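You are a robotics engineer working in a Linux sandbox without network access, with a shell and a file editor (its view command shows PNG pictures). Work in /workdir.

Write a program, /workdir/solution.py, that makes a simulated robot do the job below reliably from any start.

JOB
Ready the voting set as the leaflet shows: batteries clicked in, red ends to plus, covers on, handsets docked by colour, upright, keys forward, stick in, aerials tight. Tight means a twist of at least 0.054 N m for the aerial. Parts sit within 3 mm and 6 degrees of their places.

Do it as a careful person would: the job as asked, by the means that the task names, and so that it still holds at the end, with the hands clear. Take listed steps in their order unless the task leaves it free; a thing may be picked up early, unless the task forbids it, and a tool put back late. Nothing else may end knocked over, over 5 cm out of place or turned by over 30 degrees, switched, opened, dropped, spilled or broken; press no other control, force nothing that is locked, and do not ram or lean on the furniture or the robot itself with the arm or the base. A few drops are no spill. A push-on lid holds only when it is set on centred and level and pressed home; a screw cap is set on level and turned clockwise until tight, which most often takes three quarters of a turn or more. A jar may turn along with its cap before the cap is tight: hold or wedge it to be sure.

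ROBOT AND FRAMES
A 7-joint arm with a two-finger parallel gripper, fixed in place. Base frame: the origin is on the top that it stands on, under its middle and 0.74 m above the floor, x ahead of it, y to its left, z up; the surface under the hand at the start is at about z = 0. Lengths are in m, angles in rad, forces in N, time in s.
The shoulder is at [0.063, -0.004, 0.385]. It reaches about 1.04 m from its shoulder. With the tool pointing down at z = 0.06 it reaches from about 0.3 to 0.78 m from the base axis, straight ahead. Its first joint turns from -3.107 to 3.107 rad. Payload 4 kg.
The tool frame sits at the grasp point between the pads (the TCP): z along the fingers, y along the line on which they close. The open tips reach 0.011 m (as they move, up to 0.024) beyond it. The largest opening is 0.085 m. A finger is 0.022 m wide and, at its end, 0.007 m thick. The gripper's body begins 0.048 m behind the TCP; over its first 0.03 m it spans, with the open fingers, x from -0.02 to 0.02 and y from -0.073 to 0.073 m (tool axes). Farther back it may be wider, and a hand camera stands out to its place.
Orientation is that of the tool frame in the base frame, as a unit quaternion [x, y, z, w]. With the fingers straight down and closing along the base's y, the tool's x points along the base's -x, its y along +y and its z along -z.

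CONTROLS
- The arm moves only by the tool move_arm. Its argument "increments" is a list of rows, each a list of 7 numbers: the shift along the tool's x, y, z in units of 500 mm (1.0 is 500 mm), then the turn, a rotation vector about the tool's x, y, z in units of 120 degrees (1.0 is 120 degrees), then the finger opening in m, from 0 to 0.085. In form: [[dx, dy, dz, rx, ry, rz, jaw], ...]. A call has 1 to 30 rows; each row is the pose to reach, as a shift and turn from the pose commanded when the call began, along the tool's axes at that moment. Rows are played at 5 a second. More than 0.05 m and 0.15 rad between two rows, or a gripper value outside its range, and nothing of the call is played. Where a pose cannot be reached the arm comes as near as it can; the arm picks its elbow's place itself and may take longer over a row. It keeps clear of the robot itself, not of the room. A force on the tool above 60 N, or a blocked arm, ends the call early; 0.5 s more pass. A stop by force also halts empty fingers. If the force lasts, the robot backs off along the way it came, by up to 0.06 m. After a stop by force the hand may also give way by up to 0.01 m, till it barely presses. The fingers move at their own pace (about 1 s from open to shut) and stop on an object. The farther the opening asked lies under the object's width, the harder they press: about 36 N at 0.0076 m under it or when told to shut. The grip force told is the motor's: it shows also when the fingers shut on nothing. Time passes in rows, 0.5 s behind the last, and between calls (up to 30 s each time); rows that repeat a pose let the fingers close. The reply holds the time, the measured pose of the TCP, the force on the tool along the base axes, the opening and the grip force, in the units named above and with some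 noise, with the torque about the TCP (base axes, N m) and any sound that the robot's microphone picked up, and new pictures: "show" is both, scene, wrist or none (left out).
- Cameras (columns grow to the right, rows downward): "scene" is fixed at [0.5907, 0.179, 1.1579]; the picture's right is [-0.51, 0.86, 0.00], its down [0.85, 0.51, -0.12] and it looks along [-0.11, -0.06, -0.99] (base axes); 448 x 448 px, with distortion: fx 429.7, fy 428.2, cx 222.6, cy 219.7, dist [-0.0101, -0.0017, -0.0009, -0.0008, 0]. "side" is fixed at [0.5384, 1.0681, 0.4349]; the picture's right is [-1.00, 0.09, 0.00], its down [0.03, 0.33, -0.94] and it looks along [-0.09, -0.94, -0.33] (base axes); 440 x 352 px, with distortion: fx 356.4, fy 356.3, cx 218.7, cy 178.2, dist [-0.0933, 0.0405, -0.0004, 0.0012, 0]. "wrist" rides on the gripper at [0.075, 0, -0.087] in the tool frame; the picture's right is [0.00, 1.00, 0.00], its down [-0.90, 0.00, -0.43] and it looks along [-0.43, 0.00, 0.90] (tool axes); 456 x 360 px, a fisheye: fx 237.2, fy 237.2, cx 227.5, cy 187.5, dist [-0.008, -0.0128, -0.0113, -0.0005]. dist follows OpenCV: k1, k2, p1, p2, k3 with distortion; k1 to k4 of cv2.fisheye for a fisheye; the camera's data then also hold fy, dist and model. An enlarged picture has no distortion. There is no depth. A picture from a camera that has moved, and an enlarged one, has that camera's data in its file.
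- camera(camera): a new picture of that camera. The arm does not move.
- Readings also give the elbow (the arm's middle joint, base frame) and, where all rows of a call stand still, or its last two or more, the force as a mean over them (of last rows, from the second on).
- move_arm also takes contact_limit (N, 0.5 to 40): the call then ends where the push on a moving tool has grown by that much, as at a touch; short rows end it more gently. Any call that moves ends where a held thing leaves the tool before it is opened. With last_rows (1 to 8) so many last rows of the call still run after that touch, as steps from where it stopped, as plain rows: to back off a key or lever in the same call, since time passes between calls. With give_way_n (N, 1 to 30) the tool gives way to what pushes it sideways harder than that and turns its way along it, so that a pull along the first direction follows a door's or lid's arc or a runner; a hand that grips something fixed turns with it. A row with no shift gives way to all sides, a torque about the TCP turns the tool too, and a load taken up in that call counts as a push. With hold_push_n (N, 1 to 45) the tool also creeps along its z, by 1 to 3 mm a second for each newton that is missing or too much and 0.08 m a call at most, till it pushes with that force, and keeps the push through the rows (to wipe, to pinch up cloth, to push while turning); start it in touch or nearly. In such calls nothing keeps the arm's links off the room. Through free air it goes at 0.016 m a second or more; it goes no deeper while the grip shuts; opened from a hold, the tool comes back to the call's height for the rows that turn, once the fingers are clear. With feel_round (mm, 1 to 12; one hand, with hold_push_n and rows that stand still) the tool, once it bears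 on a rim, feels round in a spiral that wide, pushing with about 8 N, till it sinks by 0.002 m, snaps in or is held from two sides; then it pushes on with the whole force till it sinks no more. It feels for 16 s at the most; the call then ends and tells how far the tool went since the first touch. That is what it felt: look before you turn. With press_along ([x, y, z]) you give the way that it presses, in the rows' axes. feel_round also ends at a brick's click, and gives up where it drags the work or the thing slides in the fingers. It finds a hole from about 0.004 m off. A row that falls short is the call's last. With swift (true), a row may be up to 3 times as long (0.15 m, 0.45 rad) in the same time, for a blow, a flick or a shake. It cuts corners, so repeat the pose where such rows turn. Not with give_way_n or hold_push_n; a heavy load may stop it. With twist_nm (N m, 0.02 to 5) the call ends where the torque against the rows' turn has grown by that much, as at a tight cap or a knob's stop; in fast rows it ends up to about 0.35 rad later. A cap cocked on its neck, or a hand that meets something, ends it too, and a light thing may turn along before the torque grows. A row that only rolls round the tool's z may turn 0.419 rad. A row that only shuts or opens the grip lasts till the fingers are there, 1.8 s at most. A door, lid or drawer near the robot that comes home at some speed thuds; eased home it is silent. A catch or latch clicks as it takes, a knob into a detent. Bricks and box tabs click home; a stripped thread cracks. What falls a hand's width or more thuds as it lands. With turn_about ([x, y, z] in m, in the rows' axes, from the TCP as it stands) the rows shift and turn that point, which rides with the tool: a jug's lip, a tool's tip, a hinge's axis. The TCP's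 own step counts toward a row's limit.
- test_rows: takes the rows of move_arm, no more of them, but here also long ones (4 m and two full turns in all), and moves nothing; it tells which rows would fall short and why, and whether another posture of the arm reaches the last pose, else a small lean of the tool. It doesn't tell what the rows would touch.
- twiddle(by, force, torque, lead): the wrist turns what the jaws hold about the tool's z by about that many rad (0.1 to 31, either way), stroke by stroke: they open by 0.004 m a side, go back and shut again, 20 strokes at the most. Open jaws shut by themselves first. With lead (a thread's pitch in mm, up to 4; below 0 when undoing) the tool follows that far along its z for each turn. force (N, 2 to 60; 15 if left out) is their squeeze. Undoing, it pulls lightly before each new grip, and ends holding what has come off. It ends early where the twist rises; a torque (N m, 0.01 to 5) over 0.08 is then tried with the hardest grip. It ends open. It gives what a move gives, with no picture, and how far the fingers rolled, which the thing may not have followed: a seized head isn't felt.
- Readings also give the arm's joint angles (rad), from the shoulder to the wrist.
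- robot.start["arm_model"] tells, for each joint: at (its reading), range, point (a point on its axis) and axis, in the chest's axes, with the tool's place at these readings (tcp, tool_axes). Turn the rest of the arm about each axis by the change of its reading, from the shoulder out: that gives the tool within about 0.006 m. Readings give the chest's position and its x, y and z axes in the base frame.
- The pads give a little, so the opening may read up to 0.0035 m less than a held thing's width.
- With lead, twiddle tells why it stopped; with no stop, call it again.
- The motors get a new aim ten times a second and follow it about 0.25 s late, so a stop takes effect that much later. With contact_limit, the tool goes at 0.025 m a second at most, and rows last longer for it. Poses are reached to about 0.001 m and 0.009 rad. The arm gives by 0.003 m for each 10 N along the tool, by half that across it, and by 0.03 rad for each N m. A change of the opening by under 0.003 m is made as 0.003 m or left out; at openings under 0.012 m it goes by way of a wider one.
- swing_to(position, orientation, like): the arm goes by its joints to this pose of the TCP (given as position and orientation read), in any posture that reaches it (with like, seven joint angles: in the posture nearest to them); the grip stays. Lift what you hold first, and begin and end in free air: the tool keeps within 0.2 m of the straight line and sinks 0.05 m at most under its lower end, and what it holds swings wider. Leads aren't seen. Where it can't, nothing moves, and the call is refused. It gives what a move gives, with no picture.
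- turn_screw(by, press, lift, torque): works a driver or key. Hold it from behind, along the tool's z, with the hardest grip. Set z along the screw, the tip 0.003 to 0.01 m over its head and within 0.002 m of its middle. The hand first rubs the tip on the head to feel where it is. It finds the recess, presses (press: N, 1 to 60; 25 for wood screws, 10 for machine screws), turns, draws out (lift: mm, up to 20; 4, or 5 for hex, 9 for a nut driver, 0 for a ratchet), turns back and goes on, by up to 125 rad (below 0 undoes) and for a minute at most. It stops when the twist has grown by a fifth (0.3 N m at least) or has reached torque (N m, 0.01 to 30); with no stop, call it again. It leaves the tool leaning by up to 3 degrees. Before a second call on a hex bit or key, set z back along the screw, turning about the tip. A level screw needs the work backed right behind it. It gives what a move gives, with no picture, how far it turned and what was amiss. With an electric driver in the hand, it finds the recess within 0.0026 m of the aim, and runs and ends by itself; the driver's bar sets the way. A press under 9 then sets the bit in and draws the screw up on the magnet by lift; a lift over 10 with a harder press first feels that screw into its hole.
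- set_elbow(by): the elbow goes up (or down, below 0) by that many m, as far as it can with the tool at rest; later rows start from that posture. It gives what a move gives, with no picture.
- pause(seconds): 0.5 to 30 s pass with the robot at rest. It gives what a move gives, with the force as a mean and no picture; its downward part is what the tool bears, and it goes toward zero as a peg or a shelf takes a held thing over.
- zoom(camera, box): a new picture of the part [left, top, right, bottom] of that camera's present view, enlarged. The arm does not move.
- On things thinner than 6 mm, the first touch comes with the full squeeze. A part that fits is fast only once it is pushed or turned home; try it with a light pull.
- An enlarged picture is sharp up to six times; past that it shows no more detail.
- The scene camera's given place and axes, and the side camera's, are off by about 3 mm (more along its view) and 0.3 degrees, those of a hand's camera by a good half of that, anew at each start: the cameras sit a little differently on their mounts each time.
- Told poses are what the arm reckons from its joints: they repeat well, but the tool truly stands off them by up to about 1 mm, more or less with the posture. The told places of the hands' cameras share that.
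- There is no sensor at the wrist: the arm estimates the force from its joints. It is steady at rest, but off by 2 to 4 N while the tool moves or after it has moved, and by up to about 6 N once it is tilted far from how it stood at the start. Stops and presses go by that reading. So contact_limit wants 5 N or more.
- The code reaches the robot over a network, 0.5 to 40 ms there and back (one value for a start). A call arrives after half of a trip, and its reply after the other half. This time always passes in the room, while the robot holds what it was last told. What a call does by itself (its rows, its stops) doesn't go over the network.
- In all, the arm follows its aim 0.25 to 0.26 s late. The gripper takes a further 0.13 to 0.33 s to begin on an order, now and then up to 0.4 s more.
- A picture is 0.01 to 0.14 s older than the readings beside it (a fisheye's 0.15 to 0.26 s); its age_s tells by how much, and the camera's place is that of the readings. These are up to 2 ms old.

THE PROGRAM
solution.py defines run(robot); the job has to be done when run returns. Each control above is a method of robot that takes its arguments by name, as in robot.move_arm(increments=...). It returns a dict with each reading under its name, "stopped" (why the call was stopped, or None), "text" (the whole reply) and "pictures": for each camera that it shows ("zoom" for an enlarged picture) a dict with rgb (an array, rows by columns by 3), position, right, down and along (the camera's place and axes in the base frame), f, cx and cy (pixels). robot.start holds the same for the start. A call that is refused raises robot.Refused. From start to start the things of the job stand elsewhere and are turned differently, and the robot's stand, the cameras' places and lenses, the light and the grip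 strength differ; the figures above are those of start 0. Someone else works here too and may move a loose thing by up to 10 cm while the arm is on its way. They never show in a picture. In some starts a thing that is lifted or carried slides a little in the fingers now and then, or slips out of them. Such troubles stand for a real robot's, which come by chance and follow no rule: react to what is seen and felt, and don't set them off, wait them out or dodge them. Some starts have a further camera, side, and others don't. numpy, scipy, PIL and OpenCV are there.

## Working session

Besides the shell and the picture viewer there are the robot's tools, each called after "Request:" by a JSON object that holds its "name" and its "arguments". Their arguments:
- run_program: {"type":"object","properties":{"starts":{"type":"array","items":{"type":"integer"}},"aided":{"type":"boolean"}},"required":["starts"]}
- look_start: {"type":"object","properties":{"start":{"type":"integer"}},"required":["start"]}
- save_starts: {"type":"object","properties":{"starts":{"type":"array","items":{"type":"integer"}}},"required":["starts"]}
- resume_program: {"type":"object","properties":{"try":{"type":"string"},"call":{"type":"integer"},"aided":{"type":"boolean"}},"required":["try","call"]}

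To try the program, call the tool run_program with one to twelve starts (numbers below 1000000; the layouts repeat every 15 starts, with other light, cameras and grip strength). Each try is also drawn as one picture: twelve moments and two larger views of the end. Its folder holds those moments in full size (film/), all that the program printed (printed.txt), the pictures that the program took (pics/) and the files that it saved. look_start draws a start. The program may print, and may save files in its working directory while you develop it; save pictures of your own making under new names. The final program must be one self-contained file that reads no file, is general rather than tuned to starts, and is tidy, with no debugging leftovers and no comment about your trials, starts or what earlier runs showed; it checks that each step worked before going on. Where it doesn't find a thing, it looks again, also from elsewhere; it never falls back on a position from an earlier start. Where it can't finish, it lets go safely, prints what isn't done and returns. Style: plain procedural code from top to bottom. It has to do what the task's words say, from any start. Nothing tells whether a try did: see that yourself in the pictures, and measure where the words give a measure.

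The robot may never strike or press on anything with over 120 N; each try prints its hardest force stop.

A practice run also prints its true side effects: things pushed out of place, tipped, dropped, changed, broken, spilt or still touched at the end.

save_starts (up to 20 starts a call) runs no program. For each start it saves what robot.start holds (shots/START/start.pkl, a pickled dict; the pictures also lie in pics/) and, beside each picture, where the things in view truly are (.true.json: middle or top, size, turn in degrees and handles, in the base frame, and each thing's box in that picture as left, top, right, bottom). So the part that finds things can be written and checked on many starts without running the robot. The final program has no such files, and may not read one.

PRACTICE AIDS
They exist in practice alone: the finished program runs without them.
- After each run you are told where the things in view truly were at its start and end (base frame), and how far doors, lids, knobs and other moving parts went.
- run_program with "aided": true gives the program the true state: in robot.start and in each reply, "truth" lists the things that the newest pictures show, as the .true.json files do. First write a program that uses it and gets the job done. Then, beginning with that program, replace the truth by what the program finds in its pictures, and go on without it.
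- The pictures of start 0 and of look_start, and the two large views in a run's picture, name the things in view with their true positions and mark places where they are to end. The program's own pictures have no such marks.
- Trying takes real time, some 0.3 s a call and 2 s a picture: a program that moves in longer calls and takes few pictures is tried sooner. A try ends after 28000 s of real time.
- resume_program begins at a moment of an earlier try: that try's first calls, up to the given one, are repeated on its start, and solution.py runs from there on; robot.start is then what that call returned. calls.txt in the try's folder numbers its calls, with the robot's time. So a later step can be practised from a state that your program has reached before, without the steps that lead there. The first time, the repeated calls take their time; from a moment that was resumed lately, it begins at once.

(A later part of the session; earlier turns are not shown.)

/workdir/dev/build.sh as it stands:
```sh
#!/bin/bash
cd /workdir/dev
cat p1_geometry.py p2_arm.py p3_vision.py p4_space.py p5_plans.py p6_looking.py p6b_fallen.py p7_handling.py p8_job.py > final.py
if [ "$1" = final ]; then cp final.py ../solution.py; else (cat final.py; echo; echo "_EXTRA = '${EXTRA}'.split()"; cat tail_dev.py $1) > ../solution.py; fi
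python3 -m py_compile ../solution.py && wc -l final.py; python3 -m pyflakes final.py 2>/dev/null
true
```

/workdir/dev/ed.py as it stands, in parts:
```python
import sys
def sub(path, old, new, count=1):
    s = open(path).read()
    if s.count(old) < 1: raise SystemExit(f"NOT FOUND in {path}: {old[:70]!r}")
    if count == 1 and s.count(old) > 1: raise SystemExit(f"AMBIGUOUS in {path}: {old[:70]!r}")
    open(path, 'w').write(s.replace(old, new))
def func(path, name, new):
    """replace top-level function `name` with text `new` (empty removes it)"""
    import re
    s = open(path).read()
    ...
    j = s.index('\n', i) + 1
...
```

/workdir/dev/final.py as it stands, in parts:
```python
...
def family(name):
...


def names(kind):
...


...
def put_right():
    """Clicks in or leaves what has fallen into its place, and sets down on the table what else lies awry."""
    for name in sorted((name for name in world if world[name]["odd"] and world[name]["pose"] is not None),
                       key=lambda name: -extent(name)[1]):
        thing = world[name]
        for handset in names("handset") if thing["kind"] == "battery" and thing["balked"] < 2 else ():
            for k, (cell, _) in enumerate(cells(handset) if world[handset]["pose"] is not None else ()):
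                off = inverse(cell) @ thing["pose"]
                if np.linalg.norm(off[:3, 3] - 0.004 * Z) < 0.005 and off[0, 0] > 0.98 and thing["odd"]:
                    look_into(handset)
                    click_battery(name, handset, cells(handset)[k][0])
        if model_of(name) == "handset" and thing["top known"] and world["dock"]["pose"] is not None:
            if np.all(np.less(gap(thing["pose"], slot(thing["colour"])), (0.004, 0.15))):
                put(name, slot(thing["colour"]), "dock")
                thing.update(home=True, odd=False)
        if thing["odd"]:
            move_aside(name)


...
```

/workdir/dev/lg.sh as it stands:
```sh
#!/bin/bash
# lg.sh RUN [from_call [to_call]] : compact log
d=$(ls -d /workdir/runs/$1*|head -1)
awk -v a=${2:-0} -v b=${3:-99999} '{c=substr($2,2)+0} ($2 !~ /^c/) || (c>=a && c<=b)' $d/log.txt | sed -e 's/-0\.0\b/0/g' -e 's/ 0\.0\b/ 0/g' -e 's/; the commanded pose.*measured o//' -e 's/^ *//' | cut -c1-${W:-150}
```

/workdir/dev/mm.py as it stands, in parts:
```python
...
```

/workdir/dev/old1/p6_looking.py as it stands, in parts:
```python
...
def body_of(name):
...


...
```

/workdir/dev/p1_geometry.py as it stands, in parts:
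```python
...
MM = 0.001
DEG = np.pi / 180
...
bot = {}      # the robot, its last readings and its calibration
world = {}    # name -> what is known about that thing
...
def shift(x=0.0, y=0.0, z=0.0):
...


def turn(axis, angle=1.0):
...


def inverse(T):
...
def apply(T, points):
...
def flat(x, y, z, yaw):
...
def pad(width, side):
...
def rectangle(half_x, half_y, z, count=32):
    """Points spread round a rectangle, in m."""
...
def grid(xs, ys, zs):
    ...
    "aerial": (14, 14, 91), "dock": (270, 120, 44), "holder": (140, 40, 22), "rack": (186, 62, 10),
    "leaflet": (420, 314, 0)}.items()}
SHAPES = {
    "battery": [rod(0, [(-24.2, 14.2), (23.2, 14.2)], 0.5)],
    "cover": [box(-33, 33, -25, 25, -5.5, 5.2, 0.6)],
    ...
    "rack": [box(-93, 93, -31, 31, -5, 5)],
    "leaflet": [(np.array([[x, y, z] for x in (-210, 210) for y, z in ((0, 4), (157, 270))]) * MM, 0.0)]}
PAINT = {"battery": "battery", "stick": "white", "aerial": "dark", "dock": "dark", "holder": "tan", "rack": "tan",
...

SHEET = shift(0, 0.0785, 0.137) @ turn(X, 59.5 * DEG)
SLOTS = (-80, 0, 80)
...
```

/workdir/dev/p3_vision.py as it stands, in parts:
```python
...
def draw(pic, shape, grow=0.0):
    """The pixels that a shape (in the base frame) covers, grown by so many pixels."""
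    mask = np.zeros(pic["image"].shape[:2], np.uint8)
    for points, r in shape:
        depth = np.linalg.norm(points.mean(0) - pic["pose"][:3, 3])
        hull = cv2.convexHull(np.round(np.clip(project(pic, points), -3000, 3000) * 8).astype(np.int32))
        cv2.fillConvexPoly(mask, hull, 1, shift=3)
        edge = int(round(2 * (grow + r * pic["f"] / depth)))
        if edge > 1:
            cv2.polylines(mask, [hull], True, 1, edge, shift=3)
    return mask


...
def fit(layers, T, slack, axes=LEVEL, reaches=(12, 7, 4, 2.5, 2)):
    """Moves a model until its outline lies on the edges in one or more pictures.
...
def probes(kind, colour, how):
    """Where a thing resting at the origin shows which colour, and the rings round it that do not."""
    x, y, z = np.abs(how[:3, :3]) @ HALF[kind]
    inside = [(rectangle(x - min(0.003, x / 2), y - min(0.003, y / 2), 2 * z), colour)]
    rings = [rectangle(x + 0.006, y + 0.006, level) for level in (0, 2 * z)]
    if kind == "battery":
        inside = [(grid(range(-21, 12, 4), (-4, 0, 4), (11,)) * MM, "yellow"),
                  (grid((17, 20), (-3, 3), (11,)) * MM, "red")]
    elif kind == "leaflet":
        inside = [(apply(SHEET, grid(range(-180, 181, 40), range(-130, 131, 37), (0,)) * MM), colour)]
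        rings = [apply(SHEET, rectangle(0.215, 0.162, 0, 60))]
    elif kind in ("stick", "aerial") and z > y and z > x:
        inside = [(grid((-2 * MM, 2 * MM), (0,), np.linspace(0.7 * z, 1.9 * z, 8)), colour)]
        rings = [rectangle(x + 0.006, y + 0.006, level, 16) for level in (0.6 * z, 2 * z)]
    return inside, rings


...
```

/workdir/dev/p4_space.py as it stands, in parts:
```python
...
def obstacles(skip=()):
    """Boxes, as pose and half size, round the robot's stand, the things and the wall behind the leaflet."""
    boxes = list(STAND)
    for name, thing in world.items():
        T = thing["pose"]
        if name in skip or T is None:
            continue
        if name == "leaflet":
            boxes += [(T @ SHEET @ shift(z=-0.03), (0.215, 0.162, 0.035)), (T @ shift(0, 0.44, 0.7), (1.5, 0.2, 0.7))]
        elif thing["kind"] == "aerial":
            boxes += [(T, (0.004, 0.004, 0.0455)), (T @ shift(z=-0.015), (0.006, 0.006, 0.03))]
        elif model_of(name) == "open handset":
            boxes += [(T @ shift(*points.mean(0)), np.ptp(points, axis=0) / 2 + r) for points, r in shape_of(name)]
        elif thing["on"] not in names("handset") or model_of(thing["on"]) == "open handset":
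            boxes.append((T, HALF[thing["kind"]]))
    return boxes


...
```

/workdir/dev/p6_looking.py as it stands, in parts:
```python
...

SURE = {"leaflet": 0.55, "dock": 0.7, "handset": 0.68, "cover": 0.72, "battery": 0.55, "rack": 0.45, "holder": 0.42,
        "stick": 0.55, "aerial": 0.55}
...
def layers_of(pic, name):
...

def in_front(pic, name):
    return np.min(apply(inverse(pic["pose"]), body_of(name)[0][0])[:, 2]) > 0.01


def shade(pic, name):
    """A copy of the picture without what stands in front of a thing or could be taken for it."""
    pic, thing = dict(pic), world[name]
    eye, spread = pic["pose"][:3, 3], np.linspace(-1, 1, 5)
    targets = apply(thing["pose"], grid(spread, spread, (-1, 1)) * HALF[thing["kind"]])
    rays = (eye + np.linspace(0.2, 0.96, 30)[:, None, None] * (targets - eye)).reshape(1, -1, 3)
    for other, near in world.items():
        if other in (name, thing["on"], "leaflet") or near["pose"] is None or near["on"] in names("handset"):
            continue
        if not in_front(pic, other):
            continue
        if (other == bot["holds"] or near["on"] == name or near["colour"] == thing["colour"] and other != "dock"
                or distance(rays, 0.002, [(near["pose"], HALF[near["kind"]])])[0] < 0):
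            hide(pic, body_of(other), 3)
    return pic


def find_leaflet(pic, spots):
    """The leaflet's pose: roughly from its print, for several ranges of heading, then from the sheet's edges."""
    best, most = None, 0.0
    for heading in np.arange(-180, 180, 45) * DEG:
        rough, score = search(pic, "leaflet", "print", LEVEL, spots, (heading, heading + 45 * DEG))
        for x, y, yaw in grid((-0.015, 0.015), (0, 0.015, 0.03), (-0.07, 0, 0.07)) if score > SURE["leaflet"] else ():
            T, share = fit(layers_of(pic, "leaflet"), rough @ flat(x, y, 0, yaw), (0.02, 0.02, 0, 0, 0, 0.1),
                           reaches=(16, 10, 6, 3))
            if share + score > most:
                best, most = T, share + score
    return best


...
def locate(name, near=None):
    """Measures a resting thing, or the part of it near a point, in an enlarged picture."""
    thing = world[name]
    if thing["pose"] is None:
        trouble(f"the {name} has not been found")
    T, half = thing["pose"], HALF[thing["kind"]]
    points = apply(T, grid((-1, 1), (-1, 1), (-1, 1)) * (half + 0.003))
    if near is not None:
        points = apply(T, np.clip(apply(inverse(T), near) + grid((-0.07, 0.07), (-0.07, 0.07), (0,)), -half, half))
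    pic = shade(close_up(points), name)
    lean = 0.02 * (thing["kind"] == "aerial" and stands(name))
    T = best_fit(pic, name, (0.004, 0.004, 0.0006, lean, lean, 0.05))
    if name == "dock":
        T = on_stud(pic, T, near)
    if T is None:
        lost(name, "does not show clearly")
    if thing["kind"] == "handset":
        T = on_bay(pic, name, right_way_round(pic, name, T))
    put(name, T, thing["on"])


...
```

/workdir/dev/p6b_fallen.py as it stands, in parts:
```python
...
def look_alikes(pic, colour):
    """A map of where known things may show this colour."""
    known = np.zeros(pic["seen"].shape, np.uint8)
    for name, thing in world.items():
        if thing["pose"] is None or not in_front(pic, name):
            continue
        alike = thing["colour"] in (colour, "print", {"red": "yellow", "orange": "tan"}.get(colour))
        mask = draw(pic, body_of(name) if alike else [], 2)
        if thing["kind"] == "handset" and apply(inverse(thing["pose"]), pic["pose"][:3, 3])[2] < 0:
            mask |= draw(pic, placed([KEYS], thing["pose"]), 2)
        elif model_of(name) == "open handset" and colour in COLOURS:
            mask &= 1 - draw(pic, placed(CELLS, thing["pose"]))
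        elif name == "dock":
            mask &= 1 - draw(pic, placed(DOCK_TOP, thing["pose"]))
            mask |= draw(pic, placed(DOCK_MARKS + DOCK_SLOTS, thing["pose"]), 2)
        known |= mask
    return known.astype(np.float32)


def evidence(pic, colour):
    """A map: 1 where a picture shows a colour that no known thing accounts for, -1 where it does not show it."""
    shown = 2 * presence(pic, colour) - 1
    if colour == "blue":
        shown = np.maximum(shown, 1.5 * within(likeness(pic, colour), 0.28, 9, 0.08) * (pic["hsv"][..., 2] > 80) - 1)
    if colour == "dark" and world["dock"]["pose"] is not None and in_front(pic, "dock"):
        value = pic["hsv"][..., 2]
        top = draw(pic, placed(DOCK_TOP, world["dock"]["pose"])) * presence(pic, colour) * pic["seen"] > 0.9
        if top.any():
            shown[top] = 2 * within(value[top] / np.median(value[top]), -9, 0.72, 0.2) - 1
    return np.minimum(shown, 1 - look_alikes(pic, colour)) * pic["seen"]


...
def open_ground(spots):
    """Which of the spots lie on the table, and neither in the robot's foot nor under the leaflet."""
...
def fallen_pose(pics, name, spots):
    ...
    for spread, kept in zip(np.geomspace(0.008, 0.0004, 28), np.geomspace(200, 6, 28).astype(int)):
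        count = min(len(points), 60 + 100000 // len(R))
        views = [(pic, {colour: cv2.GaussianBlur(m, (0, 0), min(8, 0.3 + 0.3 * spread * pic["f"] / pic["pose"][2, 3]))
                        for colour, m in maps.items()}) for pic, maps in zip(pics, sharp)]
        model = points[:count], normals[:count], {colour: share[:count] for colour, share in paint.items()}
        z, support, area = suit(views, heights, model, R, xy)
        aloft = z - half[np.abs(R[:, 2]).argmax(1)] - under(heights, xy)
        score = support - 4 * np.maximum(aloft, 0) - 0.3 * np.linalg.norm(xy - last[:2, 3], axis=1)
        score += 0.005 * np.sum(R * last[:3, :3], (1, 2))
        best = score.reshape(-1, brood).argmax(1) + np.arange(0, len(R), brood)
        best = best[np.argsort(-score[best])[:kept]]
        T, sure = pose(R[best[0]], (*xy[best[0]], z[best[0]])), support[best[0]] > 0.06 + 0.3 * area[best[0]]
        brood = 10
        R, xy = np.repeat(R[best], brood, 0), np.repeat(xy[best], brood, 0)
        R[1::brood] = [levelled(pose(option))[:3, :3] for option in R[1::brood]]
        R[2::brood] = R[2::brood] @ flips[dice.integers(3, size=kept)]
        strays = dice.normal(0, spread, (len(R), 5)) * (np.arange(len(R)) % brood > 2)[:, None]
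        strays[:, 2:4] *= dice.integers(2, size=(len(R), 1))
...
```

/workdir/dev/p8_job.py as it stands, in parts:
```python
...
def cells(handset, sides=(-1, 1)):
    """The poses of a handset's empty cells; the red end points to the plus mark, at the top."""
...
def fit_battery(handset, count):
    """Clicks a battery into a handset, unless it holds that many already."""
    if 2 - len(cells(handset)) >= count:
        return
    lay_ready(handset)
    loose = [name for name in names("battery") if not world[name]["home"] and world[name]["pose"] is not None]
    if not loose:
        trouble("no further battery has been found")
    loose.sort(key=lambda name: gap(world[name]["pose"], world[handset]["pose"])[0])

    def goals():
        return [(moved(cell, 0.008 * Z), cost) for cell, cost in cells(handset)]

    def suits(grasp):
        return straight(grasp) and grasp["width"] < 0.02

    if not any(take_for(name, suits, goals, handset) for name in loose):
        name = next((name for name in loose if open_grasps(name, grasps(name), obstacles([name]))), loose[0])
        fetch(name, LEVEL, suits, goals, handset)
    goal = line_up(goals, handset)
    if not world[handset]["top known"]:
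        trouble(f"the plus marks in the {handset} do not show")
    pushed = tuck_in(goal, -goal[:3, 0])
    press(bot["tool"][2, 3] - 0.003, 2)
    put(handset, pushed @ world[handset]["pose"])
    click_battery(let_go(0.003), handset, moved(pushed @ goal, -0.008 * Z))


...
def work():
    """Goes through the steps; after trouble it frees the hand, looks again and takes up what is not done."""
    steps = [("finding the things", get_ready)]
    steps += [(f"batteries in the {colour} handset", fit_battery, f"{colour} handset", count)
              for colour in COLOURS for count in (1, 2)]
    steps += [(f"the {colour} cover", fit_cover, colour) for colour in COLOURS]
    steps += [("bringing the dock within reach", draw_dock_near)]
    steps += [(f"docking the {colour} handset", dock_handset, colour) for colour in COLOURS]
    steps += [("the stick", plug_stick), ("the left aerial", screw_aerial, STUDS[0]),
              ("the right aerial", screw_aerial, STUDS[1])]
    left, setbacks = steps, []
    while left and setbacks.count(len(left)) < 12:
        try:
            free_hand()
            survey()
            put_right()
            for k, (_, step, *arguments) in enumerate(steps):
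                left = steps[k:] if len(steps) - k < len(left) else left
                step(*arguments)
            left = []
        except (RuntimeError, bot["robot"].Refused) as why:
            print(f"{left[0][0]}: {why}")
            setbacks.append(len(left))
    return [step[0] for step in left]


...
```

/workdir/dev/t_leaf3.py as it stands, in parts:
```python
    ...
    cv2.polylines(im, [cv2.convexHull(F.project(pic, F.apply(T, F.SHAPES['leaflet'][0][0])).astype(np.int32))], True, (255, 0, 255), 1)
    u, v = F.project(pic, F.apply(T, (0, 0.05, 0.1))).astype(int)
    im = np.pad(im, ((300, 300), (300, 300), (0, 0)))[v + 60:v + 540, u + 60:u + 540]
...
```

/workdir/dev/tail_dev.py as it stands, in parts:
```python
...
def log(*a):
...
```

```bash
cd /workdir/dev; cat > e.py <<'E'
from ed import *
sub('p1_geometry.py', '((0, 4), (157, 270))', '((0, 4), (151, 264))')
sub('p1_geometry.py', 'shift(0, 0.0785, 0.137) @ turn(X, 59.5 * DEG)', 'shift(0, 0.0755, 0.134) @ turn(X, 60 * DEG)')
sub('p1_geometry.py', '"leaflet": (420, 314, 0)', '"leaflet": (420, 300, 0)')
sub('p3_vision.py', 'rectangle(0.215, 0.162, 0, 60)', 'rectangle(0.215, 0.156, 0, 60)')
sub('p4_space.py', '(0.215, 0.162, 0.035)', '(0.215, 0.156, 0.035)')
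sub('p8_job.py', '''    if 2 - len(cells(handset)) >= count:
        return''', '''    if len(set(family(handset)) & set(names("battery"))) >= count:
        return''')
sub('p8_job.py', '''        except (RuntimeError, bot["robot"].Refused) as why:
            print(f"{left[0][0]}: {why}")''', '''        except Exception as why:
            print(f"{left[0][0]}: {why}")''')
sub('p8_job.py', '''    except (RuntimeError, bot["robot"].Refused) as why:
        print(f"clearing''', '''    except Exception as why:
        print(f"clearing''')
E
python3 e.py; cat >> tail_dev.py <<'E'


_print = print


def print(*a):
    import sys
    kind = sys.exc_info()[0]
    if kind is not None and kind is not RuntimeError:
        log("Traceback (caught)", traceback.format_exc())
        _print("UNEXPECTED", kind.__name__)
    _print(*a)
E
./build.sh; python3 t_leaf2.py | awk '{print $1,$4,$6,$7,$8,$12}' | paste - - - ; W=170 ./lg.sh 043_start57 985 1130 | grep -v -E "low way|followed" | head -70
```

```text
2440 final.py
021_start2 0.83 0.86 [617.7 -54.5 -122.7]	021_start8 0.77 0.74 [596.1 -124.5 -129.4]	021_start9 0.83 0.59 [624.4 -121.0 -127.8]
027_start6 0.79 1.00 [562.6 -105.8 -132.3]	028_start0 0.82 0.94 [597.0 -65.1 -130.0]	028_start1 0.72 0.97 [472.8 -250.0 -124.3]
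028_start3 0.59 0.64 [609.5 -76.6 -131.2]	033_start10 0.62 0.36 [455.8 -254.0 -135.2]	033_start4 0.79 0.71 [734.1 -59.9 -42.6]
033_start5 0.80 0.68 [757.3 -42.9 -62.1]	033_start7 0.89 0.87 [633.1 48.0 -133.4]	035_start11 0.84 0.52 [589.0 -117.3 -129.0]
035_start12 0.92 0.58 [567.7 -146.5 -140.1]	035_start13 0.91 0.63 [456.7 -140.1 -129.5]	035_start14 0.82 0.72 [441.7 -230.9 -122.7]
042_start32 0.83 0.59 [632.9 -52.2 -123.8]	042_start33 0.88 1.00 [605.1 -70.0 -131.1]	042_start36 0.84 1.00 [568.0 -106.4 -132.1]
042_start38 0.69 1.00 [595.5 -128.1 -129.4]	042_start39 0.82 0.56 [620.0 -116.7 -127.8]	042_start43 0.77 0.89 [468.6 -149.5 -129.6]
043_start45 0.85 1.00 [597.9 -60.4 -129.7]	043_start46 0.82 0.38 [472.3 -262.2 -124.7]	043_start47 0.87 0.71 [632.5 -51.6 -123.3]
043_start48 0.73 0.81 [597.8 -80.2 -131.1]	043_start49 0.74 0.90 [737.6 -43.9 -42.5]	043_start52 0.82 0.76 [638.8 46.8 -133.4]
043_start55 0.76 0.59 [442.8 -250.8 -133.5]	043_start57 1.00 0.93 [559.9 -145.2 -140.5]	
1162.0 c985    -> 0.1413
1162.0 c985   let_go 0.0050
1163.1 c986    -> blue handset
1164.5 c987   take stick fn
1173.1 c995    locate f076 stick d [3.9 1.7 -0.5 0 0 0.3] share 0.78 at [279.2 -204.5 34.5 0 0 -152.1]
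1178.5 c1000   locate f077 stick d [0.3 2.3 1.1 0 0 -0.2] share 0.70 at [280.0 -206.6 35.7 0 0 -152.3]
1186.6 c1006   -> {pitch=-0.524 offset=0.000 width=0.019 opening=0.035 cost=1.742 total=1.797}
1186.6 c1006  line_up fn dock
1189.9 c1007   TEST drop stick [373.4 -148.7 139.6 0.2 -0.1 -143.4]
1192.7 c1009   trouble the stick slipped out of the fingers
1195.0 c1010  survey
1198.6 c1016   fallen f078 stick [419.9 -155.9 11.3 41.5 -64.3 -95.3] yaw -111 tilt 67 truth ([0.408, -0.157, 0.005], 75.0, 90) 0.9s
1198.6 c1016   overview f079
1198.6 c1016   examine stick
1217.4 c1025    fallen f080 stick [418.9 -159.7 5.4 58.7 -76.1 -82.8] yaw -105 tilt 85 truth ([0.408, -0.157, 0.005], 75.0, 90) 1.6s
1217.4 c1025  take stick fn
1217.4 c1025  move_aside stick list
1217.4 c1025   take stick fn
1217.4 c1025   move_aside stick
1217.4 c1025    take stick fn
1217.4 c1025    trouble the stick lies where the hand cannot get at it
1217.4 c1025  survey
1228.2 c1031   fallen f081 stick [420.0 -157.0 9.8 46.5 -66.6 -94.0] yaw -110 tilt 71 truth ([0.408, -0.157, 0.005], 75.0, 90) 0.8s
1228.2 c1031   overview f082
1228.2 c1031   examine stick
1245.1 c1039    fallen f083 stick [418.9 -159.9 5.4 58.1 -76.3 -82.0] yaw -105 tilt 85 truth ([0.408, -0.157, 0.005], 75.0, 90) 1.4s
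1245.1 c1039  take stick fn
1245.1 c1039  move_aside stick list
1245.1 c1039   take stick fn
1245.1 c1039   move_aside stick
1245.1 c1039    take stick fn
1245.1 c1039    drag_out stick
1259.8 c1042     press 0.0174 6 0.0020
1262.7 c1046      -> 0.0339
1266.5 c1048    trouble the stick lies where the hand cannot get at it
1266.5 c1048  survey
1271.3 c1054   fallen f084 stick [417.9 -172.5 5.5 57.7 -76.0 -83.2] yaw -105 tilt 85 truth ([0.407, -0.171, 0.005], 76.0, 90) 0.8s
1271.3 c1054   overview f085
1271.3 c1054   examine stick
1289.6 c1061    fallen f086 stick [418.0 -174.2 5.3 60.4 -76.2 -82.8] yaw -105 tilt 86 truth ([0.407, -0.171, 0.005], 76.0, 90) 1.3s
1289.6 c1061  take stick fn
1289.6 c1061  move_aside stick list
1289.6 c1061   take stick fn
1289.6 c1061   move_aside stick
1289.6 c1061    take stick fn
1289.6 c1061    drag_out stick
1303.3 c1064     press 0.0174 6 0.0020
1306.2 c1068      -> 0.0337
1310.0 c1070    trouble the stick lies where the hand cannot get at it
1310.0 c1070  survey
1314.7 c1076   fallen f087 stick [417.4 -208.4 5.3 58.1 -77.7 -83.3] yaw -106 tilt 86 truth ([0.408, -0.207, 0.005], 75.0, 90) 0.8s
1314.7 c1076   overview f088
1314.7 c1076   examine stick
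1332.0 c1083    fallen f089 stick [456.3 -242.4 18.3 35.4 -37.5 8.6] yaw -4 tilt 51 truth ([0.408, -0.207, 0.005], 75.0, 90) 1.3s
1332.0 c1083  move_aside stick
1332.0 c1083   take stick fn
1332.0 c1083   drag_out stick
1332.0 c1083   trouble the stick lies where the hand cannot get at it
1332.0 c1083  survey
1341.3 c1089   fallen f090 stick [417.9 -208.6 5.4 57.2 -77.9 -83.9] yaw -107 tilt 85 truth ([0.408, -0.207, 0.005], 75.0, 90) 0.8s
1341.3 c1089   overview f091
1341.3 c1089   examine stick
1358.0 c1097    fallen f092 stick [464.8 -235.7 18.4 35.4 -36.6 9.7] yaw -3 tilt 51 truth ([0.408, -0.207, 0.005], 75.0, 90) 1.3s
1358.0 c1097  move_aside stick
1358.0 c1097   take stick fn
1358.0 c1097   drag_out stick
1378.0 c1101    press 0.0419 6 0.0020
1385.9 c1112     -> 0.0420
1389.6 c1114   trouble the stick lies where the hand cannot get at it
1389.6 c1114  survey
```

```bash
cd /workdir/dev; python3 mm.py 043_start57:80,83,89,91
```

```text
(no output)
```

View /workdir/dev/a.png

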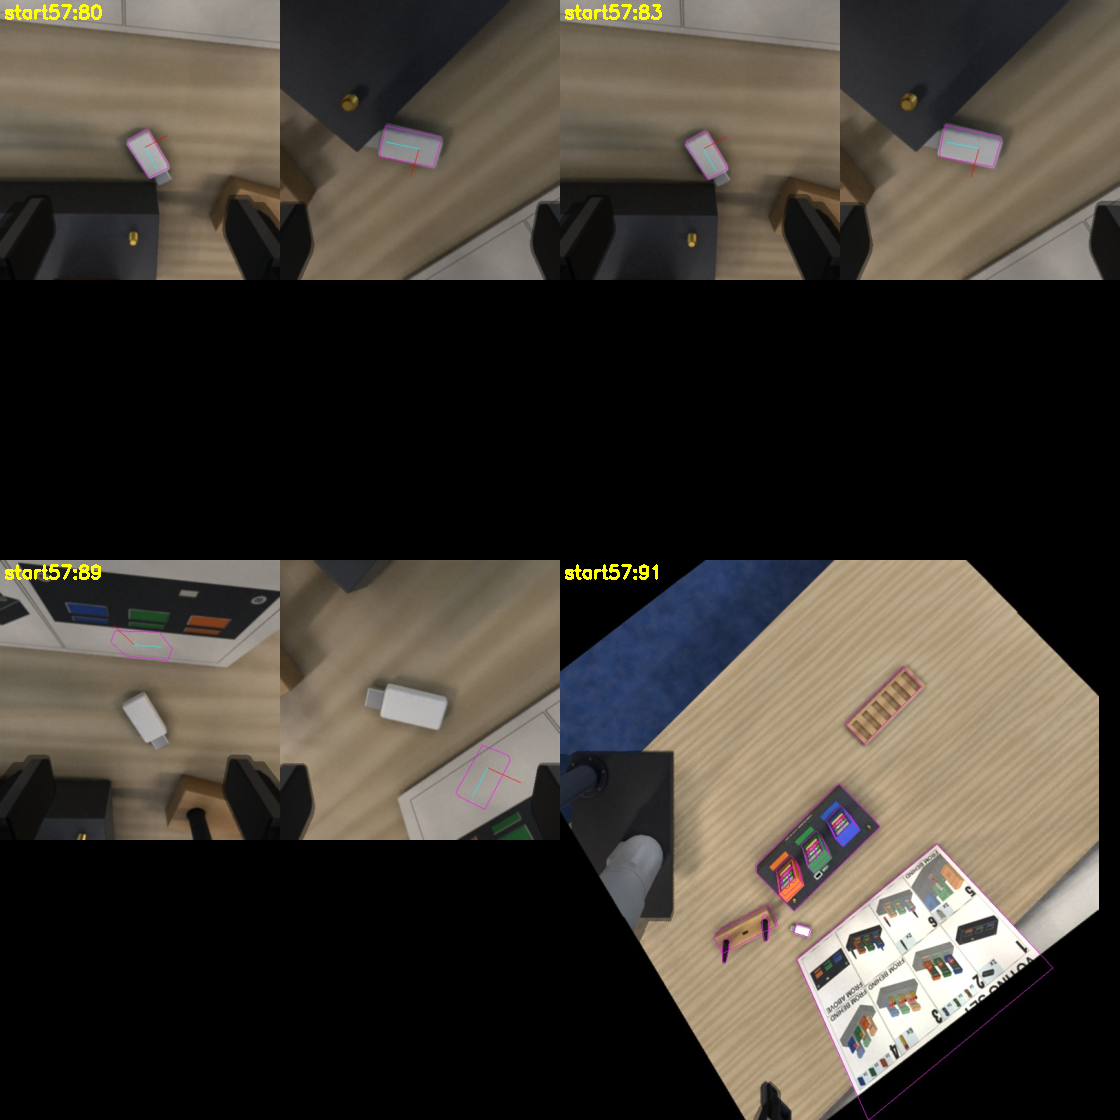

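```bash
cd /workdir/dev; grep -n "in_front" p*.py; cat > e.py <<'E'
from ed import *
sub('p1_geometry.py', '''    "leaflet": [(np.array([[x, y, z] for x in (-210, 210) for y, z in ((0, 4), (151, 264))]) * MM, 0.0)]}''',
 '''    "leaflet": [(apply(SHEET, grid(range(-210, 211, 15), range(-150, 151, 15), (0,)) * MM), 0.0)]}''')
sub('p1_geometry.py', '''SHEET = shift(0, 0.0755, 0.134) @ turn(X, 60 * DEG)
''', '')
sub('p1_geometry.py', '''SHAPES = {
''', '''SHEET = shift(0, 0.0755, 0.134) @ turn(X, 60 * DEG)
SHAPES = {
''')
sub('p3_vision.py', '''    for points, r in shape:
        depth = np.linalg.norm(points.mean(0) - pic["pose"][:3, 3])
        hull =''', '''    for points, r in shape:
        points = points[(points - pic["pose"][:3, 3]) @ pic["pose"][:3, 2] > 0.01]
        if not len(points):
            continue
        depth = np.median(np.linalg.norm(points - pic["pose"][:3, 3], axis=1))
        hull =''')
sub('p6_looking.py', '''def in_front(pic, name):
    return np.min(apply(inverse(pic["pose"]), body_of(name)[0][0])[:, 2]) > 0.01


''', '')
sub('p6_looking.py', '''        if not in_front(pic, other):
            continue
''', '')
sub('p6b_fallen.py', '''        if thing["pose"] is None or not in_front(pic, name):
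            continue
        alike = thing["colour"] in (colour, "print", {"red": "yellow", "orange": "tan"}.get(colour))
        mask = draw(pic, body_of(name) if alike else [], 2)
''', '''        if thing["pose"] is None:
            continue
        alike = thing["colour"] in (colour, "print", {"red": "yellow", "orange": "tan"}.get(colour))
        rounding = 0.012 * (name == "leaflet")
        mask = draw(pic, [(points, r + rounding) for points, r in body_of(name) if alike], 2)
''')
sub('p6b_fallen.py', ''' and world["dock"]["pose"] is not None and in_front(pic, "dock"):''', ''' and world["dock"]["pose"] is not None:''')
sub('p6b_fallen.py', '''        score += 0.005 * np.sum(R * last[:3, :3], (1, 2))
''', '''        score += 0.005 * np.sum(R * last[:3, :3], (1, 2)) + open_ground(np.pad(xy, ((0, 0), (0, 1))))
''')
sub('p6_looking.py', '"leaflet": 0.55', '"leaflet": 0.45')
sub('p6_looking.py', 'best, most = None, 0.0\n    for heading', 'best, most = None, 0.9\n    for heading')
sub('p6_looking.py', 'grid((-0.015, 0.015), (0, 0.015, 0.03), (-0.07, 0, 0.07))', 'grid((-2, 0, 2), (0, 1.5, 3), (-4, 0, 4))')
sub('p6_looking.py', '''            T, share = fit(layers_of(pic, "leaflet"), rough @ flat(x, y, 0, yaw), (0.02, 0.02, 0, 0, 0, 0.1),
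                           reaches=(16, 10, 6, 3))
''', '''            start = rough @ flat(0.01 * x, 0.01 * y, 0, yaw * DEG)
            T, share = fit(layers_of(pic, "leaflet"), start, (0.02, 0.02, 0, 0, 0, 0.1), reaches=(16, 10, 6, 3))
''')
E
python3 e.py; ./build.sh; python3 t_leaf2.py | awk '{print $1,$4,$6,$7,$8,$12,$NF}' | paste - - - ; cat t_fall.py | head -30
```

```text
p6_looking.py:98:def in_front(pic, name):
p6_looking.py:111:        if not in_front(pic, other):
p6b_fallen.py:60:        if thing["pose"] is None or not in_front(pic, name):
p6b_fallen.py:80:    if colour == "dark" and world["dock"]["pose"] is not None and in_front(pic, "dock"):
2438 final.py
021_start2 0.83 0.84 [617.7 -54.9 -122.5] 3.1	021_start8 0.77 0.75 [595.8 -124.2 -129.4] 3.2	021_start9 0.83 0.57 [624.0 -120.6 -127.8] 3.0
027_start6 0.79 0.99 [562.7 -105.8 -132.3] 3.0	028_start0 0.82 0.94 [596.8 -64.9 -130.0] 2.6	028_start1 0.72 0.86 [473.2 -250.4 -124.3] 2.8
028_start3 0.59 0.64 [609.2 -76.4 -131.1] 3.2	033_start10 0.62 0.38 [481.6 -234.5 -133.5] 3.4	033_start4 0.79 0.68 [733.9 -60.4 -42.5] 3.4
033_start5 0.80 0.68 [756.9 -43.1 -62.1] 3.2	033_start7 0.89 0.85 [633.1 48.2 -133.5] 3.3	035_start11 0.84 0.48 [588.7 -116.7 -129.0] 3.5
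035_start12 0.92 0.59 [567.4 -146.0 -140.1] 3.3	035_start13 0.91 0.62 [456.3 -139.8 -129.5] 3.2	035_start14 0.82 0.79 [441.3 -230.6 -122.6] 3.1
042_start32 0.83 0.58 [632.4 -51.9 -123.8] 3.2	042_start33 0.88 1.00 [605.1 -69.9 -131.1] 3.1	042_start36 0.84 1.00 [567.6 -106.1 -132.1] 3.6
042_start38 0.69 1.00 [596.2 -127.9 -129.7] 3.0	042_start39 0.82 0.55 [619.7 -116.3 -127.8] 3.5	042_start43 0.77 0.81 [469.0 -149.5 -129.7] 3.1
043_start45 0.85 0.96 [598.2 -60.3 -129.8] 3.7	043_start46 0.82 0.38 [471.9 -261.8 -124.7] 3.9	043_start47 0.87 0.67 [632.1 -51.2 -123.3] 3.7
043_start48 0.73 0.74 [598.2 -79.9 -131.2] 3.5	043_start49 0.74 0.90 [737.3 -43.8 -42.5] 3.2	043_start52 0.82 0.76 [638.7 46.9 -133.4] 3.5
043_start55 0.76 0.57 [442.5 -250.3 -133.5] 3.9	043_start57 1.00 0.91 [559.6 -144.7 -140.5] 3.9	
from ld import *
import time
kinds = sys.argv[1].split(',')
for run in sys.argv[2:]:
    seen = set()
    for pics, name, spots, truth in falls(run):
        if not any(k in name for k in kinds): continue
        key = (name, len(pics), str(truth and truth['centre']))
        if key in seen: continue
        seen.add(key)
        t0 = time.time()
        T = F.fallen_pose(pics, name, spots)
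        s = ''
        if T is not None and len(pics) > 1:
            T2 = F.unrolled(F.world[name]['kind'], F.sharpened(pics, name, T)); s = err(name, T2, truth) + ' zaxis %s' % np.round(T2[:3, 2], 2)
        print(run[-10:], name, len(pics), truth and (truth['centre'], truth['yaw'], truth['tilt']), err(name, T, truth), s, '%.1fs' % (time.time() - t0))
```

```bash
cd /workdir/dev; sed -i 's/grid((-2, 0, 2), (0, 1.5, 3), (-4, 0, 4))/grid(range(-4, 5, 2), (0, 1.5, 3), (-4, 0, 4))/' p6_looking.py; ./build.sh; python3 t_leaf2.py | awk '{print $1,$4,$6,$7,$8,$12,$NF}' | paste - - - ;  python3 t_fall.py stick 043_start57 043_start46 | cut -c1-200 | head -40
```

```text
2438 final.py
021_start2 0.83 0.84 [617.7 -54.9 -122.5] 4.6	021_start8 0.77 0.75 [595.8 -124.2 -129.4] 4.8	021_start9 0.83 0.57 [624.0 -120.6 -127.8] 4.6
027_start6 0.79 0.99 [562.7 -105.8 -132.3] 3.6	028_start0 0.82 0.94 [596.8 -64.9 -130.0] 3.5	028_start1 0.72 0.86 [473.2 -250.4 -124.3] 3.6
028_start3 0.59 0.64 [609.2 -76.4 -131.1] 3.3	033_start10 0.62 0.38 [481.6 -234.5 -133.5] 3.2	033_start4 0.79 0.68 [733.9 -60.4 -42.5] 3.1
033_start5 0.80 0.68 [756.9 -43.1 -62.1] 3.3	033_start7 0.89 0.85 [633.1 48.2 -133.5] 3.6	035_start11 0.84 0.48 [588.7 -116.7 -129.0] 3.7
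035_start12 0.92 0.60 [567.4 -146.0 -140.1] 3.8	035_start13 0.91 0.62 [456.3 -139.8 -129.5] 3.1	035_start14 0.82 0.79 [441.3 -230.6 -122.6] 3.3
042_start32 0.83 0.58 [632.4 -51.9 -123.8] 3.3	042_start33 0.88 1.00 [605.1 -69.9 -131.1] 2.5	042_start36 0.84 1.00 [567.6 -106.1 -132.1] 3.6
042_start38 0.69 1.00 [596.2 -127.9 -129.7] 2.9	042_start39 0.82 0.55 [619.7 -116.3 -127.8] 3.5	042_start43 0.77 0.81 [469.0 -149.5 -129.7] 3.3
043_start45 0.85 0.96 [598.2 -60.3 -129.8] 3.3	043_start46 0.82 0.38 [471.9 -261.8 -124.7] 3.4	043_start47 0.87 0.67 [632.1 -51.2 -123.3] 3.3
043_start48 0.73 0.74 [598.2 -79.9 -131.2] 3.0	043_start49 0.74 0.90 [737.3 -43.8 -42.5] 3.2	043_start52 0.82 0.76 [638.7 46.9 -133.4] 3.4
043_start55 0.76 0.57 [442.5 -250.3 -133.5] 3.5	043_start57 1.00 0.91 [559.6 -144.7 -140.5] 3.6	
43_start57 stick 1 ([0.408, -0.157, 0.005], 75.0, 90) ( 12.0   0.8   5.5 y  -2 t  69)  0.8s
43_start57 stick 2 ([0.408, -0.157, 0.005], 75.0, 90) ( 11.1  -2.8   0.3 y   1 t  87) ( -0.4   0.4  -0.8 y   0 t  90) zaxis [ 0.97 -0.25  0.  ] 1.2s
43_start57 stick 1 ([0.407, -0.171, 0.005], 76.0, 90) ( -1.2   7.8  13.6 y -20 t  51)  0.8s
43_start57 stick 2 ([0.407, -0.171, 0.005], 76.0, 90) ( 10.6  -3.2   0.2 y  -0 t  86) ( -0.3  -0.4  -1.0 y  -1 t  90) zaxis [ 0.97 -0.25  0.  ] 1.3s
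43_start57 stick 1 ([0.408, -0.207, 0.005], 75.0, 90) (  9.5  -1.3   0.4 y  -2 t  85)  0.8s
43_start57 stick 2 ([0.408, -0.207, 0.005], 75.0, 90) (  9.4  -2.5   0.4 y   1 t  85) ( -1.2  -0.1  -0.7 y   0 t  89) zaxis [ 0.97 -0.26  0.01] 1.1s
43_start46 stick 1 ([0.5, -0.173, 0.005], -175.0, 90) None  0.7s
43_start46 stick 2 ([0.5, -0.173, 0.005], -175.0, 90) None  1.2s
```

```bash
cd /workdir/dev; sed -i 's/^    u, v = F.project/    T0 = F.search(pic, "leaflet", "print", F.LEVEL, spots)[0]; cv2.polylines(im, [cv2.convexHull(F.project(pic, F.apply(T0, F.SHAPES["leaflet"][0][0])).astype(np.int32))], True, (0, 255, 255), 1)\n&/' t_leaf3.py; python3 t_leaf3.py 10 3 46
```

```text
(no output)
```

View /workdir/dev/a.png

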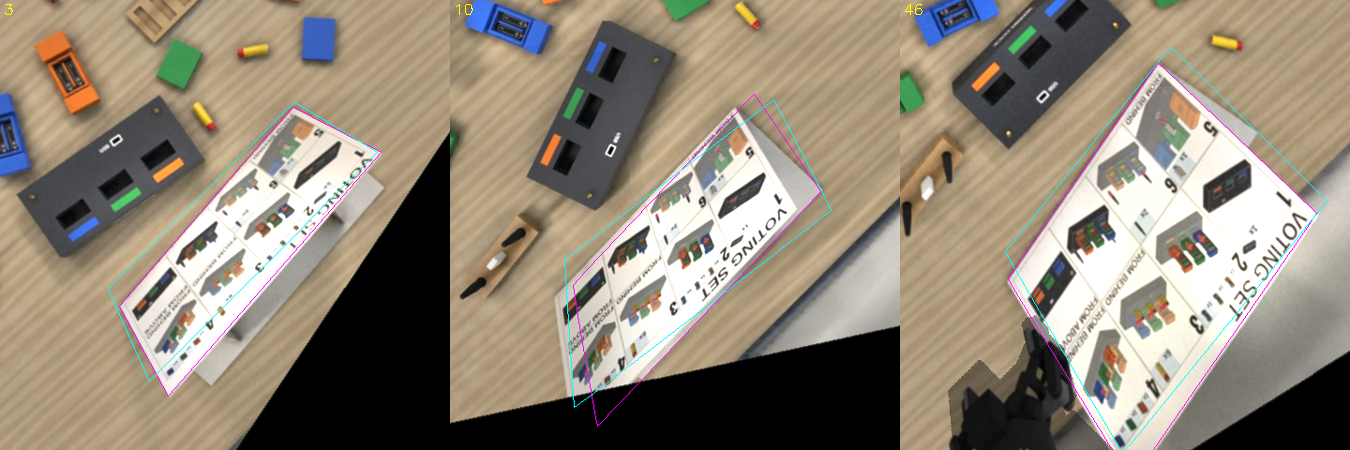

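```bash
cd /workdir/dev; sed -i '/^def ev/,$d' t_leaf5.py; cat >> t_leaf5.py <<'E'
def ev(w, d):
    shape = [F.SHAPES['leaflet'][0], (F.grid(np.linspace(-w, w, 15), np.linspace(0, d, 6), (4,)) * F.MM, 0.0)]
    return np.mean([F.fit([(pic, shape, 'white')], T, (0.02, 0.02, 0, 0, 0, 0.1), reaches=(8, 5, 3))[1] for pic, T in data])
for w in (206, 210, 214):
    print(w, [float(round(ev(w, d), 3)) for d in (10, 140, 150, 155, 160, 165, 170, 175, 180, 190)], flush=True)
E
python3 t_leaf5.py
```

```text
206 [0.814, 0.789, 0.785, 0.783, 0.784, 0.784, 0.786, 0.782, 0.786, 0.792]
210 [0.815, 0.813, 0.815, 0.811, 0.815, 0.817, 0.818, 0.818, 0.818, 0.828]
214 [0.798, 0.769, 0.767, 0.764, 0.767, 0.768, 0.764, 0.767, 0.765, 0.774]
```

```bash
cd /workdir/dev; sed -i '/^for w in/,$d' t_leaf5.py; cat >> t_leaf5.py <<'E'
for w in (210,):
    print(w, [(d, float(round(ev(w, d), 3))) for d in (185, 188, 191, 194, 197, 200, 205, 210)], flush=True)
E
python3 t_leaf5.py
```

```text
210 [(185, 0.824), (188, 0.826), (191, 0.838), (194, 0.84), (197, 0.823), (200, 0.823), (205, 0.817), (210, 0.816)]
```

```bash
cd /workdir/dev; cat > e.py <<'E'
from ed import *
sub('p1_geometry.py', '''    "leaflet": [(apply(SHEET, grid(range(-210, 211, 15), range(-150, 151, 15), (0,)) * MM), 0.0)]}''',
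 '''    "leaflet": [(apply(SHEET, grid(range(-210, 211, 15), range(-150, 151, 15), (0,)) * MM), 0.0),
                (grid(range(-210, 211, 30), range(0, 193, 24), (4,)) * MM, 0.0)]}''')
sub('p6_looking.py', 'grid(range(-4, 5, 2), (0, 1.5, 3), (-4, 0, 4))', 'grid(range(-4, 5, 2), (0, 1.5, 3), (-5, 0, 5))')
E
python3 e.py; ./build.sh; python3 t_leaf2.py | awk '{print $1,$4,$6,$7,$8,$12,$NF}' | paste - - - 
```

```text
2439 final.py
021_start2 0.83 0.87 [617.7 -54.5 -122.7] 4.1	021_start8 0.77 0.82 [596.0 -124.3 -129.4] 4.6	021_start9 0.83 0.77 [624.1 -121.1 -127.8] 4.2
027_start6 0.79 0.99 [562.8 -105.7 -132.3] 4.1	028_start0 0.82 0.92 [597.1 -64.8 -130.0] 4.1	028_start1 0.72 0.86 [472.3 -249.5 -124.3] 4.0
028_start3 0.59 0.97 [609.6 -76.7 -131.2] 4.0	033_start10 0.62 0.98 [451.0 -254.3 -133.5] 3.7	033_start4 0.79 0.77 [734.1 -60.2 -42.5] 3.4
033_start5 0.80 0.79 [757.2 -43.0 -62.1] 3.4	033_start7 0.89 0.89 [633.3 48.1 -133.5] 3.8	035_start11 0.84 0.72 [590.0 -115.5 -129.0] 4.1
035_start12 0.92 0.79 [567.7 -146.2 -140.1] 4.1	035_start13 0.91 0.72 [456.6 -139.9 -129.5] 3.5	035_start14 0.82 0.97 [441.3 -231.1 -122.6] 3.6
042_start32 0.83 0.72 [632.6 -52.3 -123.8] 3.9	042_start33 0.88 1.00 [605.0 -69.7 -131.1] 2.8	042_start36 0.84 0.98 [567.9 -106.3 -132.1] 4.3
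042_start38 0.69 0.85 [595.5 -127.4 -129.6] 3.1	042_start39 0.82 0.75 [619.8 -116.7 -127.8] 3.9	042_start43 0.77 0.94 [468.5 -149.0 -129.6] 3.4
043_start45 0.85 0.94 [597.9 -60.2 -129.7] 3.7	043_start46 0.82 0.65 [472.1 -262.2 -124.7] 4.2	043_start47 0.87 0.77 [632.4 -51.4 -123.3] 4.1
043_start48 0.73 0.74 [597.6 -78.6 -131.3] 3.4	043_start49 0.74 1.00 [737.4 -43.8 -42.5] 3.5	043_start52 0.82 0.81 [638.8 46.8 -133.4] 3.6
043_start55 0.76 0.81 [442.4 -251.0 -133.4] 4.0	043_start57 1.00 0.94 [559.8 -144.9 -140.5] 3.9	
```

```bash
cd /workdir/dev; sed -i 's/best, most = None, 0.9$/best, most = None, 1.1/' p6_looking.py; ./build.sh; cat dry.py; cat dt.sh; W=170 ./lg.sh 043_start46 1470 1560 | grep -v -E "low way|followed" | head -40
```

```text
2439 final.py
import pickle,glob,sys,json,os,time
for f in ['p1_geometry.py','p2_arm.py','p3_vision.py','p4_space.py','p5_plans.py']: exec(open('/workdir/dev/'+f).read())
L=pickle.load(open('layouts.pkl','rb'))
def load(lay):
    world.clear(); read_arm_model(pickle.load(open(f'../shots/{lay}/start.pkl','rb'))); bot['table']=L[lay]['table']; bot['joints']=bot['at']
    for n,T in L[lay].items():
        if n=='table': continue
        k=[k for k in HALF if k in n][0]; add(n,k,n.split()[0] if n.split()[0] in COLOURS else PAINT[k]); put(n,T)
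    for n in ('stick','aerial 1','aerial 2'): put(n,world[n]['pose'],'holder')
def rr(T): return np.hypot(T[0,3]-0.06,T[1,3])
def desc(n):
    o=open_grasps(n,grasps(n),obstacles(family(n)))
    d=[g for g in o if g['pitch']==0 and g['offset']==0 and (g['width']<0.02 if 'batt' in n else 0.045<g['width']<0.055 if 'cov' in n else g['width']>0.01)]
    return o,d
if __name__=="__main__":
  for lay in map(int,sys.argv[1:]):
    load(lay); out=[]; t0=time.time()
    for n in world:
        if n in ('dock','rack','holder','leaflet'): continue
        o,d=desc(n)
        if 'handset' in n or not d:
            p=plan_aside(n,o,[attitude(world[n]['pose'])])
            out.append(f"{n} r{rr(world[n]['pose']):.2f} n{len(o)} d{len(d)} "+(f"p{p['pitch']/DEG:.0f} w{p['width']*1000:.0f} c{p['total']:.1f} way{len(p['way'])}" if p else 'NONE'))
    print(lay,f'{time.time()-t0:.0f}s',' | '.join(x for x in out if not ('handset' in x and ' d0' not in x)))
#!/bin/bash
for r in "$@"; do d=$(ls -d /workdir/runs/$r*|head -1); echo "== $d"
grep -E -e "^ *[0-9.]+ c[0-9]+ +(TEST|GAVE|fallen|move_aside|trouble|REFUSED|moved|Traceback|end|no grasp|press_home)" -e '!! [a-z]' -e "Error" $d/log.txt | grep -v "dropped for the test" | sed -e 's/-0\.0\b/0/g' -e 's/ 0\.0\b/ 0/g' -e 's/; the commanded pose.*measured o//' -e 's/^ *[0-9.]* //' -e 's/  */ /g' -e 's/stopped in row [0-9]*: //' -e 's/\.0\([],)]\)/\1/g' -e 's/\(\[[-0-9.]* [-0-9.]* [-0-9.]*\) [-0-9. ]*\] yaw/\1] yaw/' | cut -c1-${W:-140} | uniq -f1 | head -${N:-70}; done
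1992.9 c1475   press 0.0865 11
1997.2 c1481    -> 0.0925
2010.1 c1482   !! stopped in row 5: it sank and bears again, or is held from two sides [] z 91.2 F [1.0, -2.5, 1.0] w 0.0189
2011.6 c1483   press 0.0865 9
2017.4 c1491    -> 0.0881
2018.7 c1492   -> False
2018.7 c1492  line_up fn dock
2019.8 c1493   TEST drop stick [400.1 -116.5 111.6 -0.6 -0.5 45.7]
2022.8 c1495   trouble the stick slipped out of the fingers
2024.4 c1496  survey
2028.4 c1502   fallen f138 stick [496.5 -149.5 23.7 2.5 -11.8 12.2] yaw 12 tilt 12 truth ([0.5, -0.173, 0.005], -175.0, 90) 0.7s
2028.4 c1502   overview f139
2028.4 c1502   examine stick
2043.6 c1512    fallen f140 stick [499.9 -173.1 4.7 6.9 -123.5 -125.5] yaw -174 tilt 89 truth ([0.5, -0.173, 0.005], -175.0, 90) 1.1s
2043.6 c1512  take stick fn
2043.6 c1512  move_aside stick list
2043.6 c1512   take stick fn
2043.6 c1512   move_aside stick
2043.6 c1512    take stick fn
2043.6 c1512    trouble the stick lies where the hand cannot get at it
2043.6 c1512  survey
2051.9 c1519   fallen f141 stick [495.9 -148.9 23.6 17.5 -4.1 -162.0] yaw -162 tilt 13 truth ([0.5, -0.173, 0.005], -175.0, 90) 0.7s
2051.9 c1519   overview f142
2051.9 c1519   examine stick
2065.2 c1528    fallen f143 stick [500.0 -173.4 4.5 6.0 -124.4 -124.4] yaw -174 tilt 90 truth ([0.5, -0.173, 0.005], -175.0, 90) 1.0s
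2065.2 c1528  take stick fn
2065.2 c1528  move_aside stick list
2065.2 c1528   take stick fn
2065.2 c1528   move_aside stick
2065.2 c1528    take stick fn
2065.2 c1528    drag_out stick
2065.2 c1528    trouble the stick lies where the hand cannot get at it
2065.2 c1528  survey
2073.3 c1535   fallen f144 stick [496.2 -148.5 23.6 17.6 -4.2 -162.6] yaw -163 tilt 13 truth ([0.5, -0.173, 0.005], -175.0, 90) 0.7s
2073.3 c1535   overview f145
2073.3 c1535   examine stick
2085.8 c1543    fallen f146 stick [500.0 -173.3 4.7 6.9 -125.1 -124.7] yaw -175 tilt 90 truth ([0.5, -0.173, 0.005], -175.0, 90) 1.1s
2085.8 c1543  take stick fn
2085.8 c1543  move_aside stick list
2085.8 c1543   take stick fn
```

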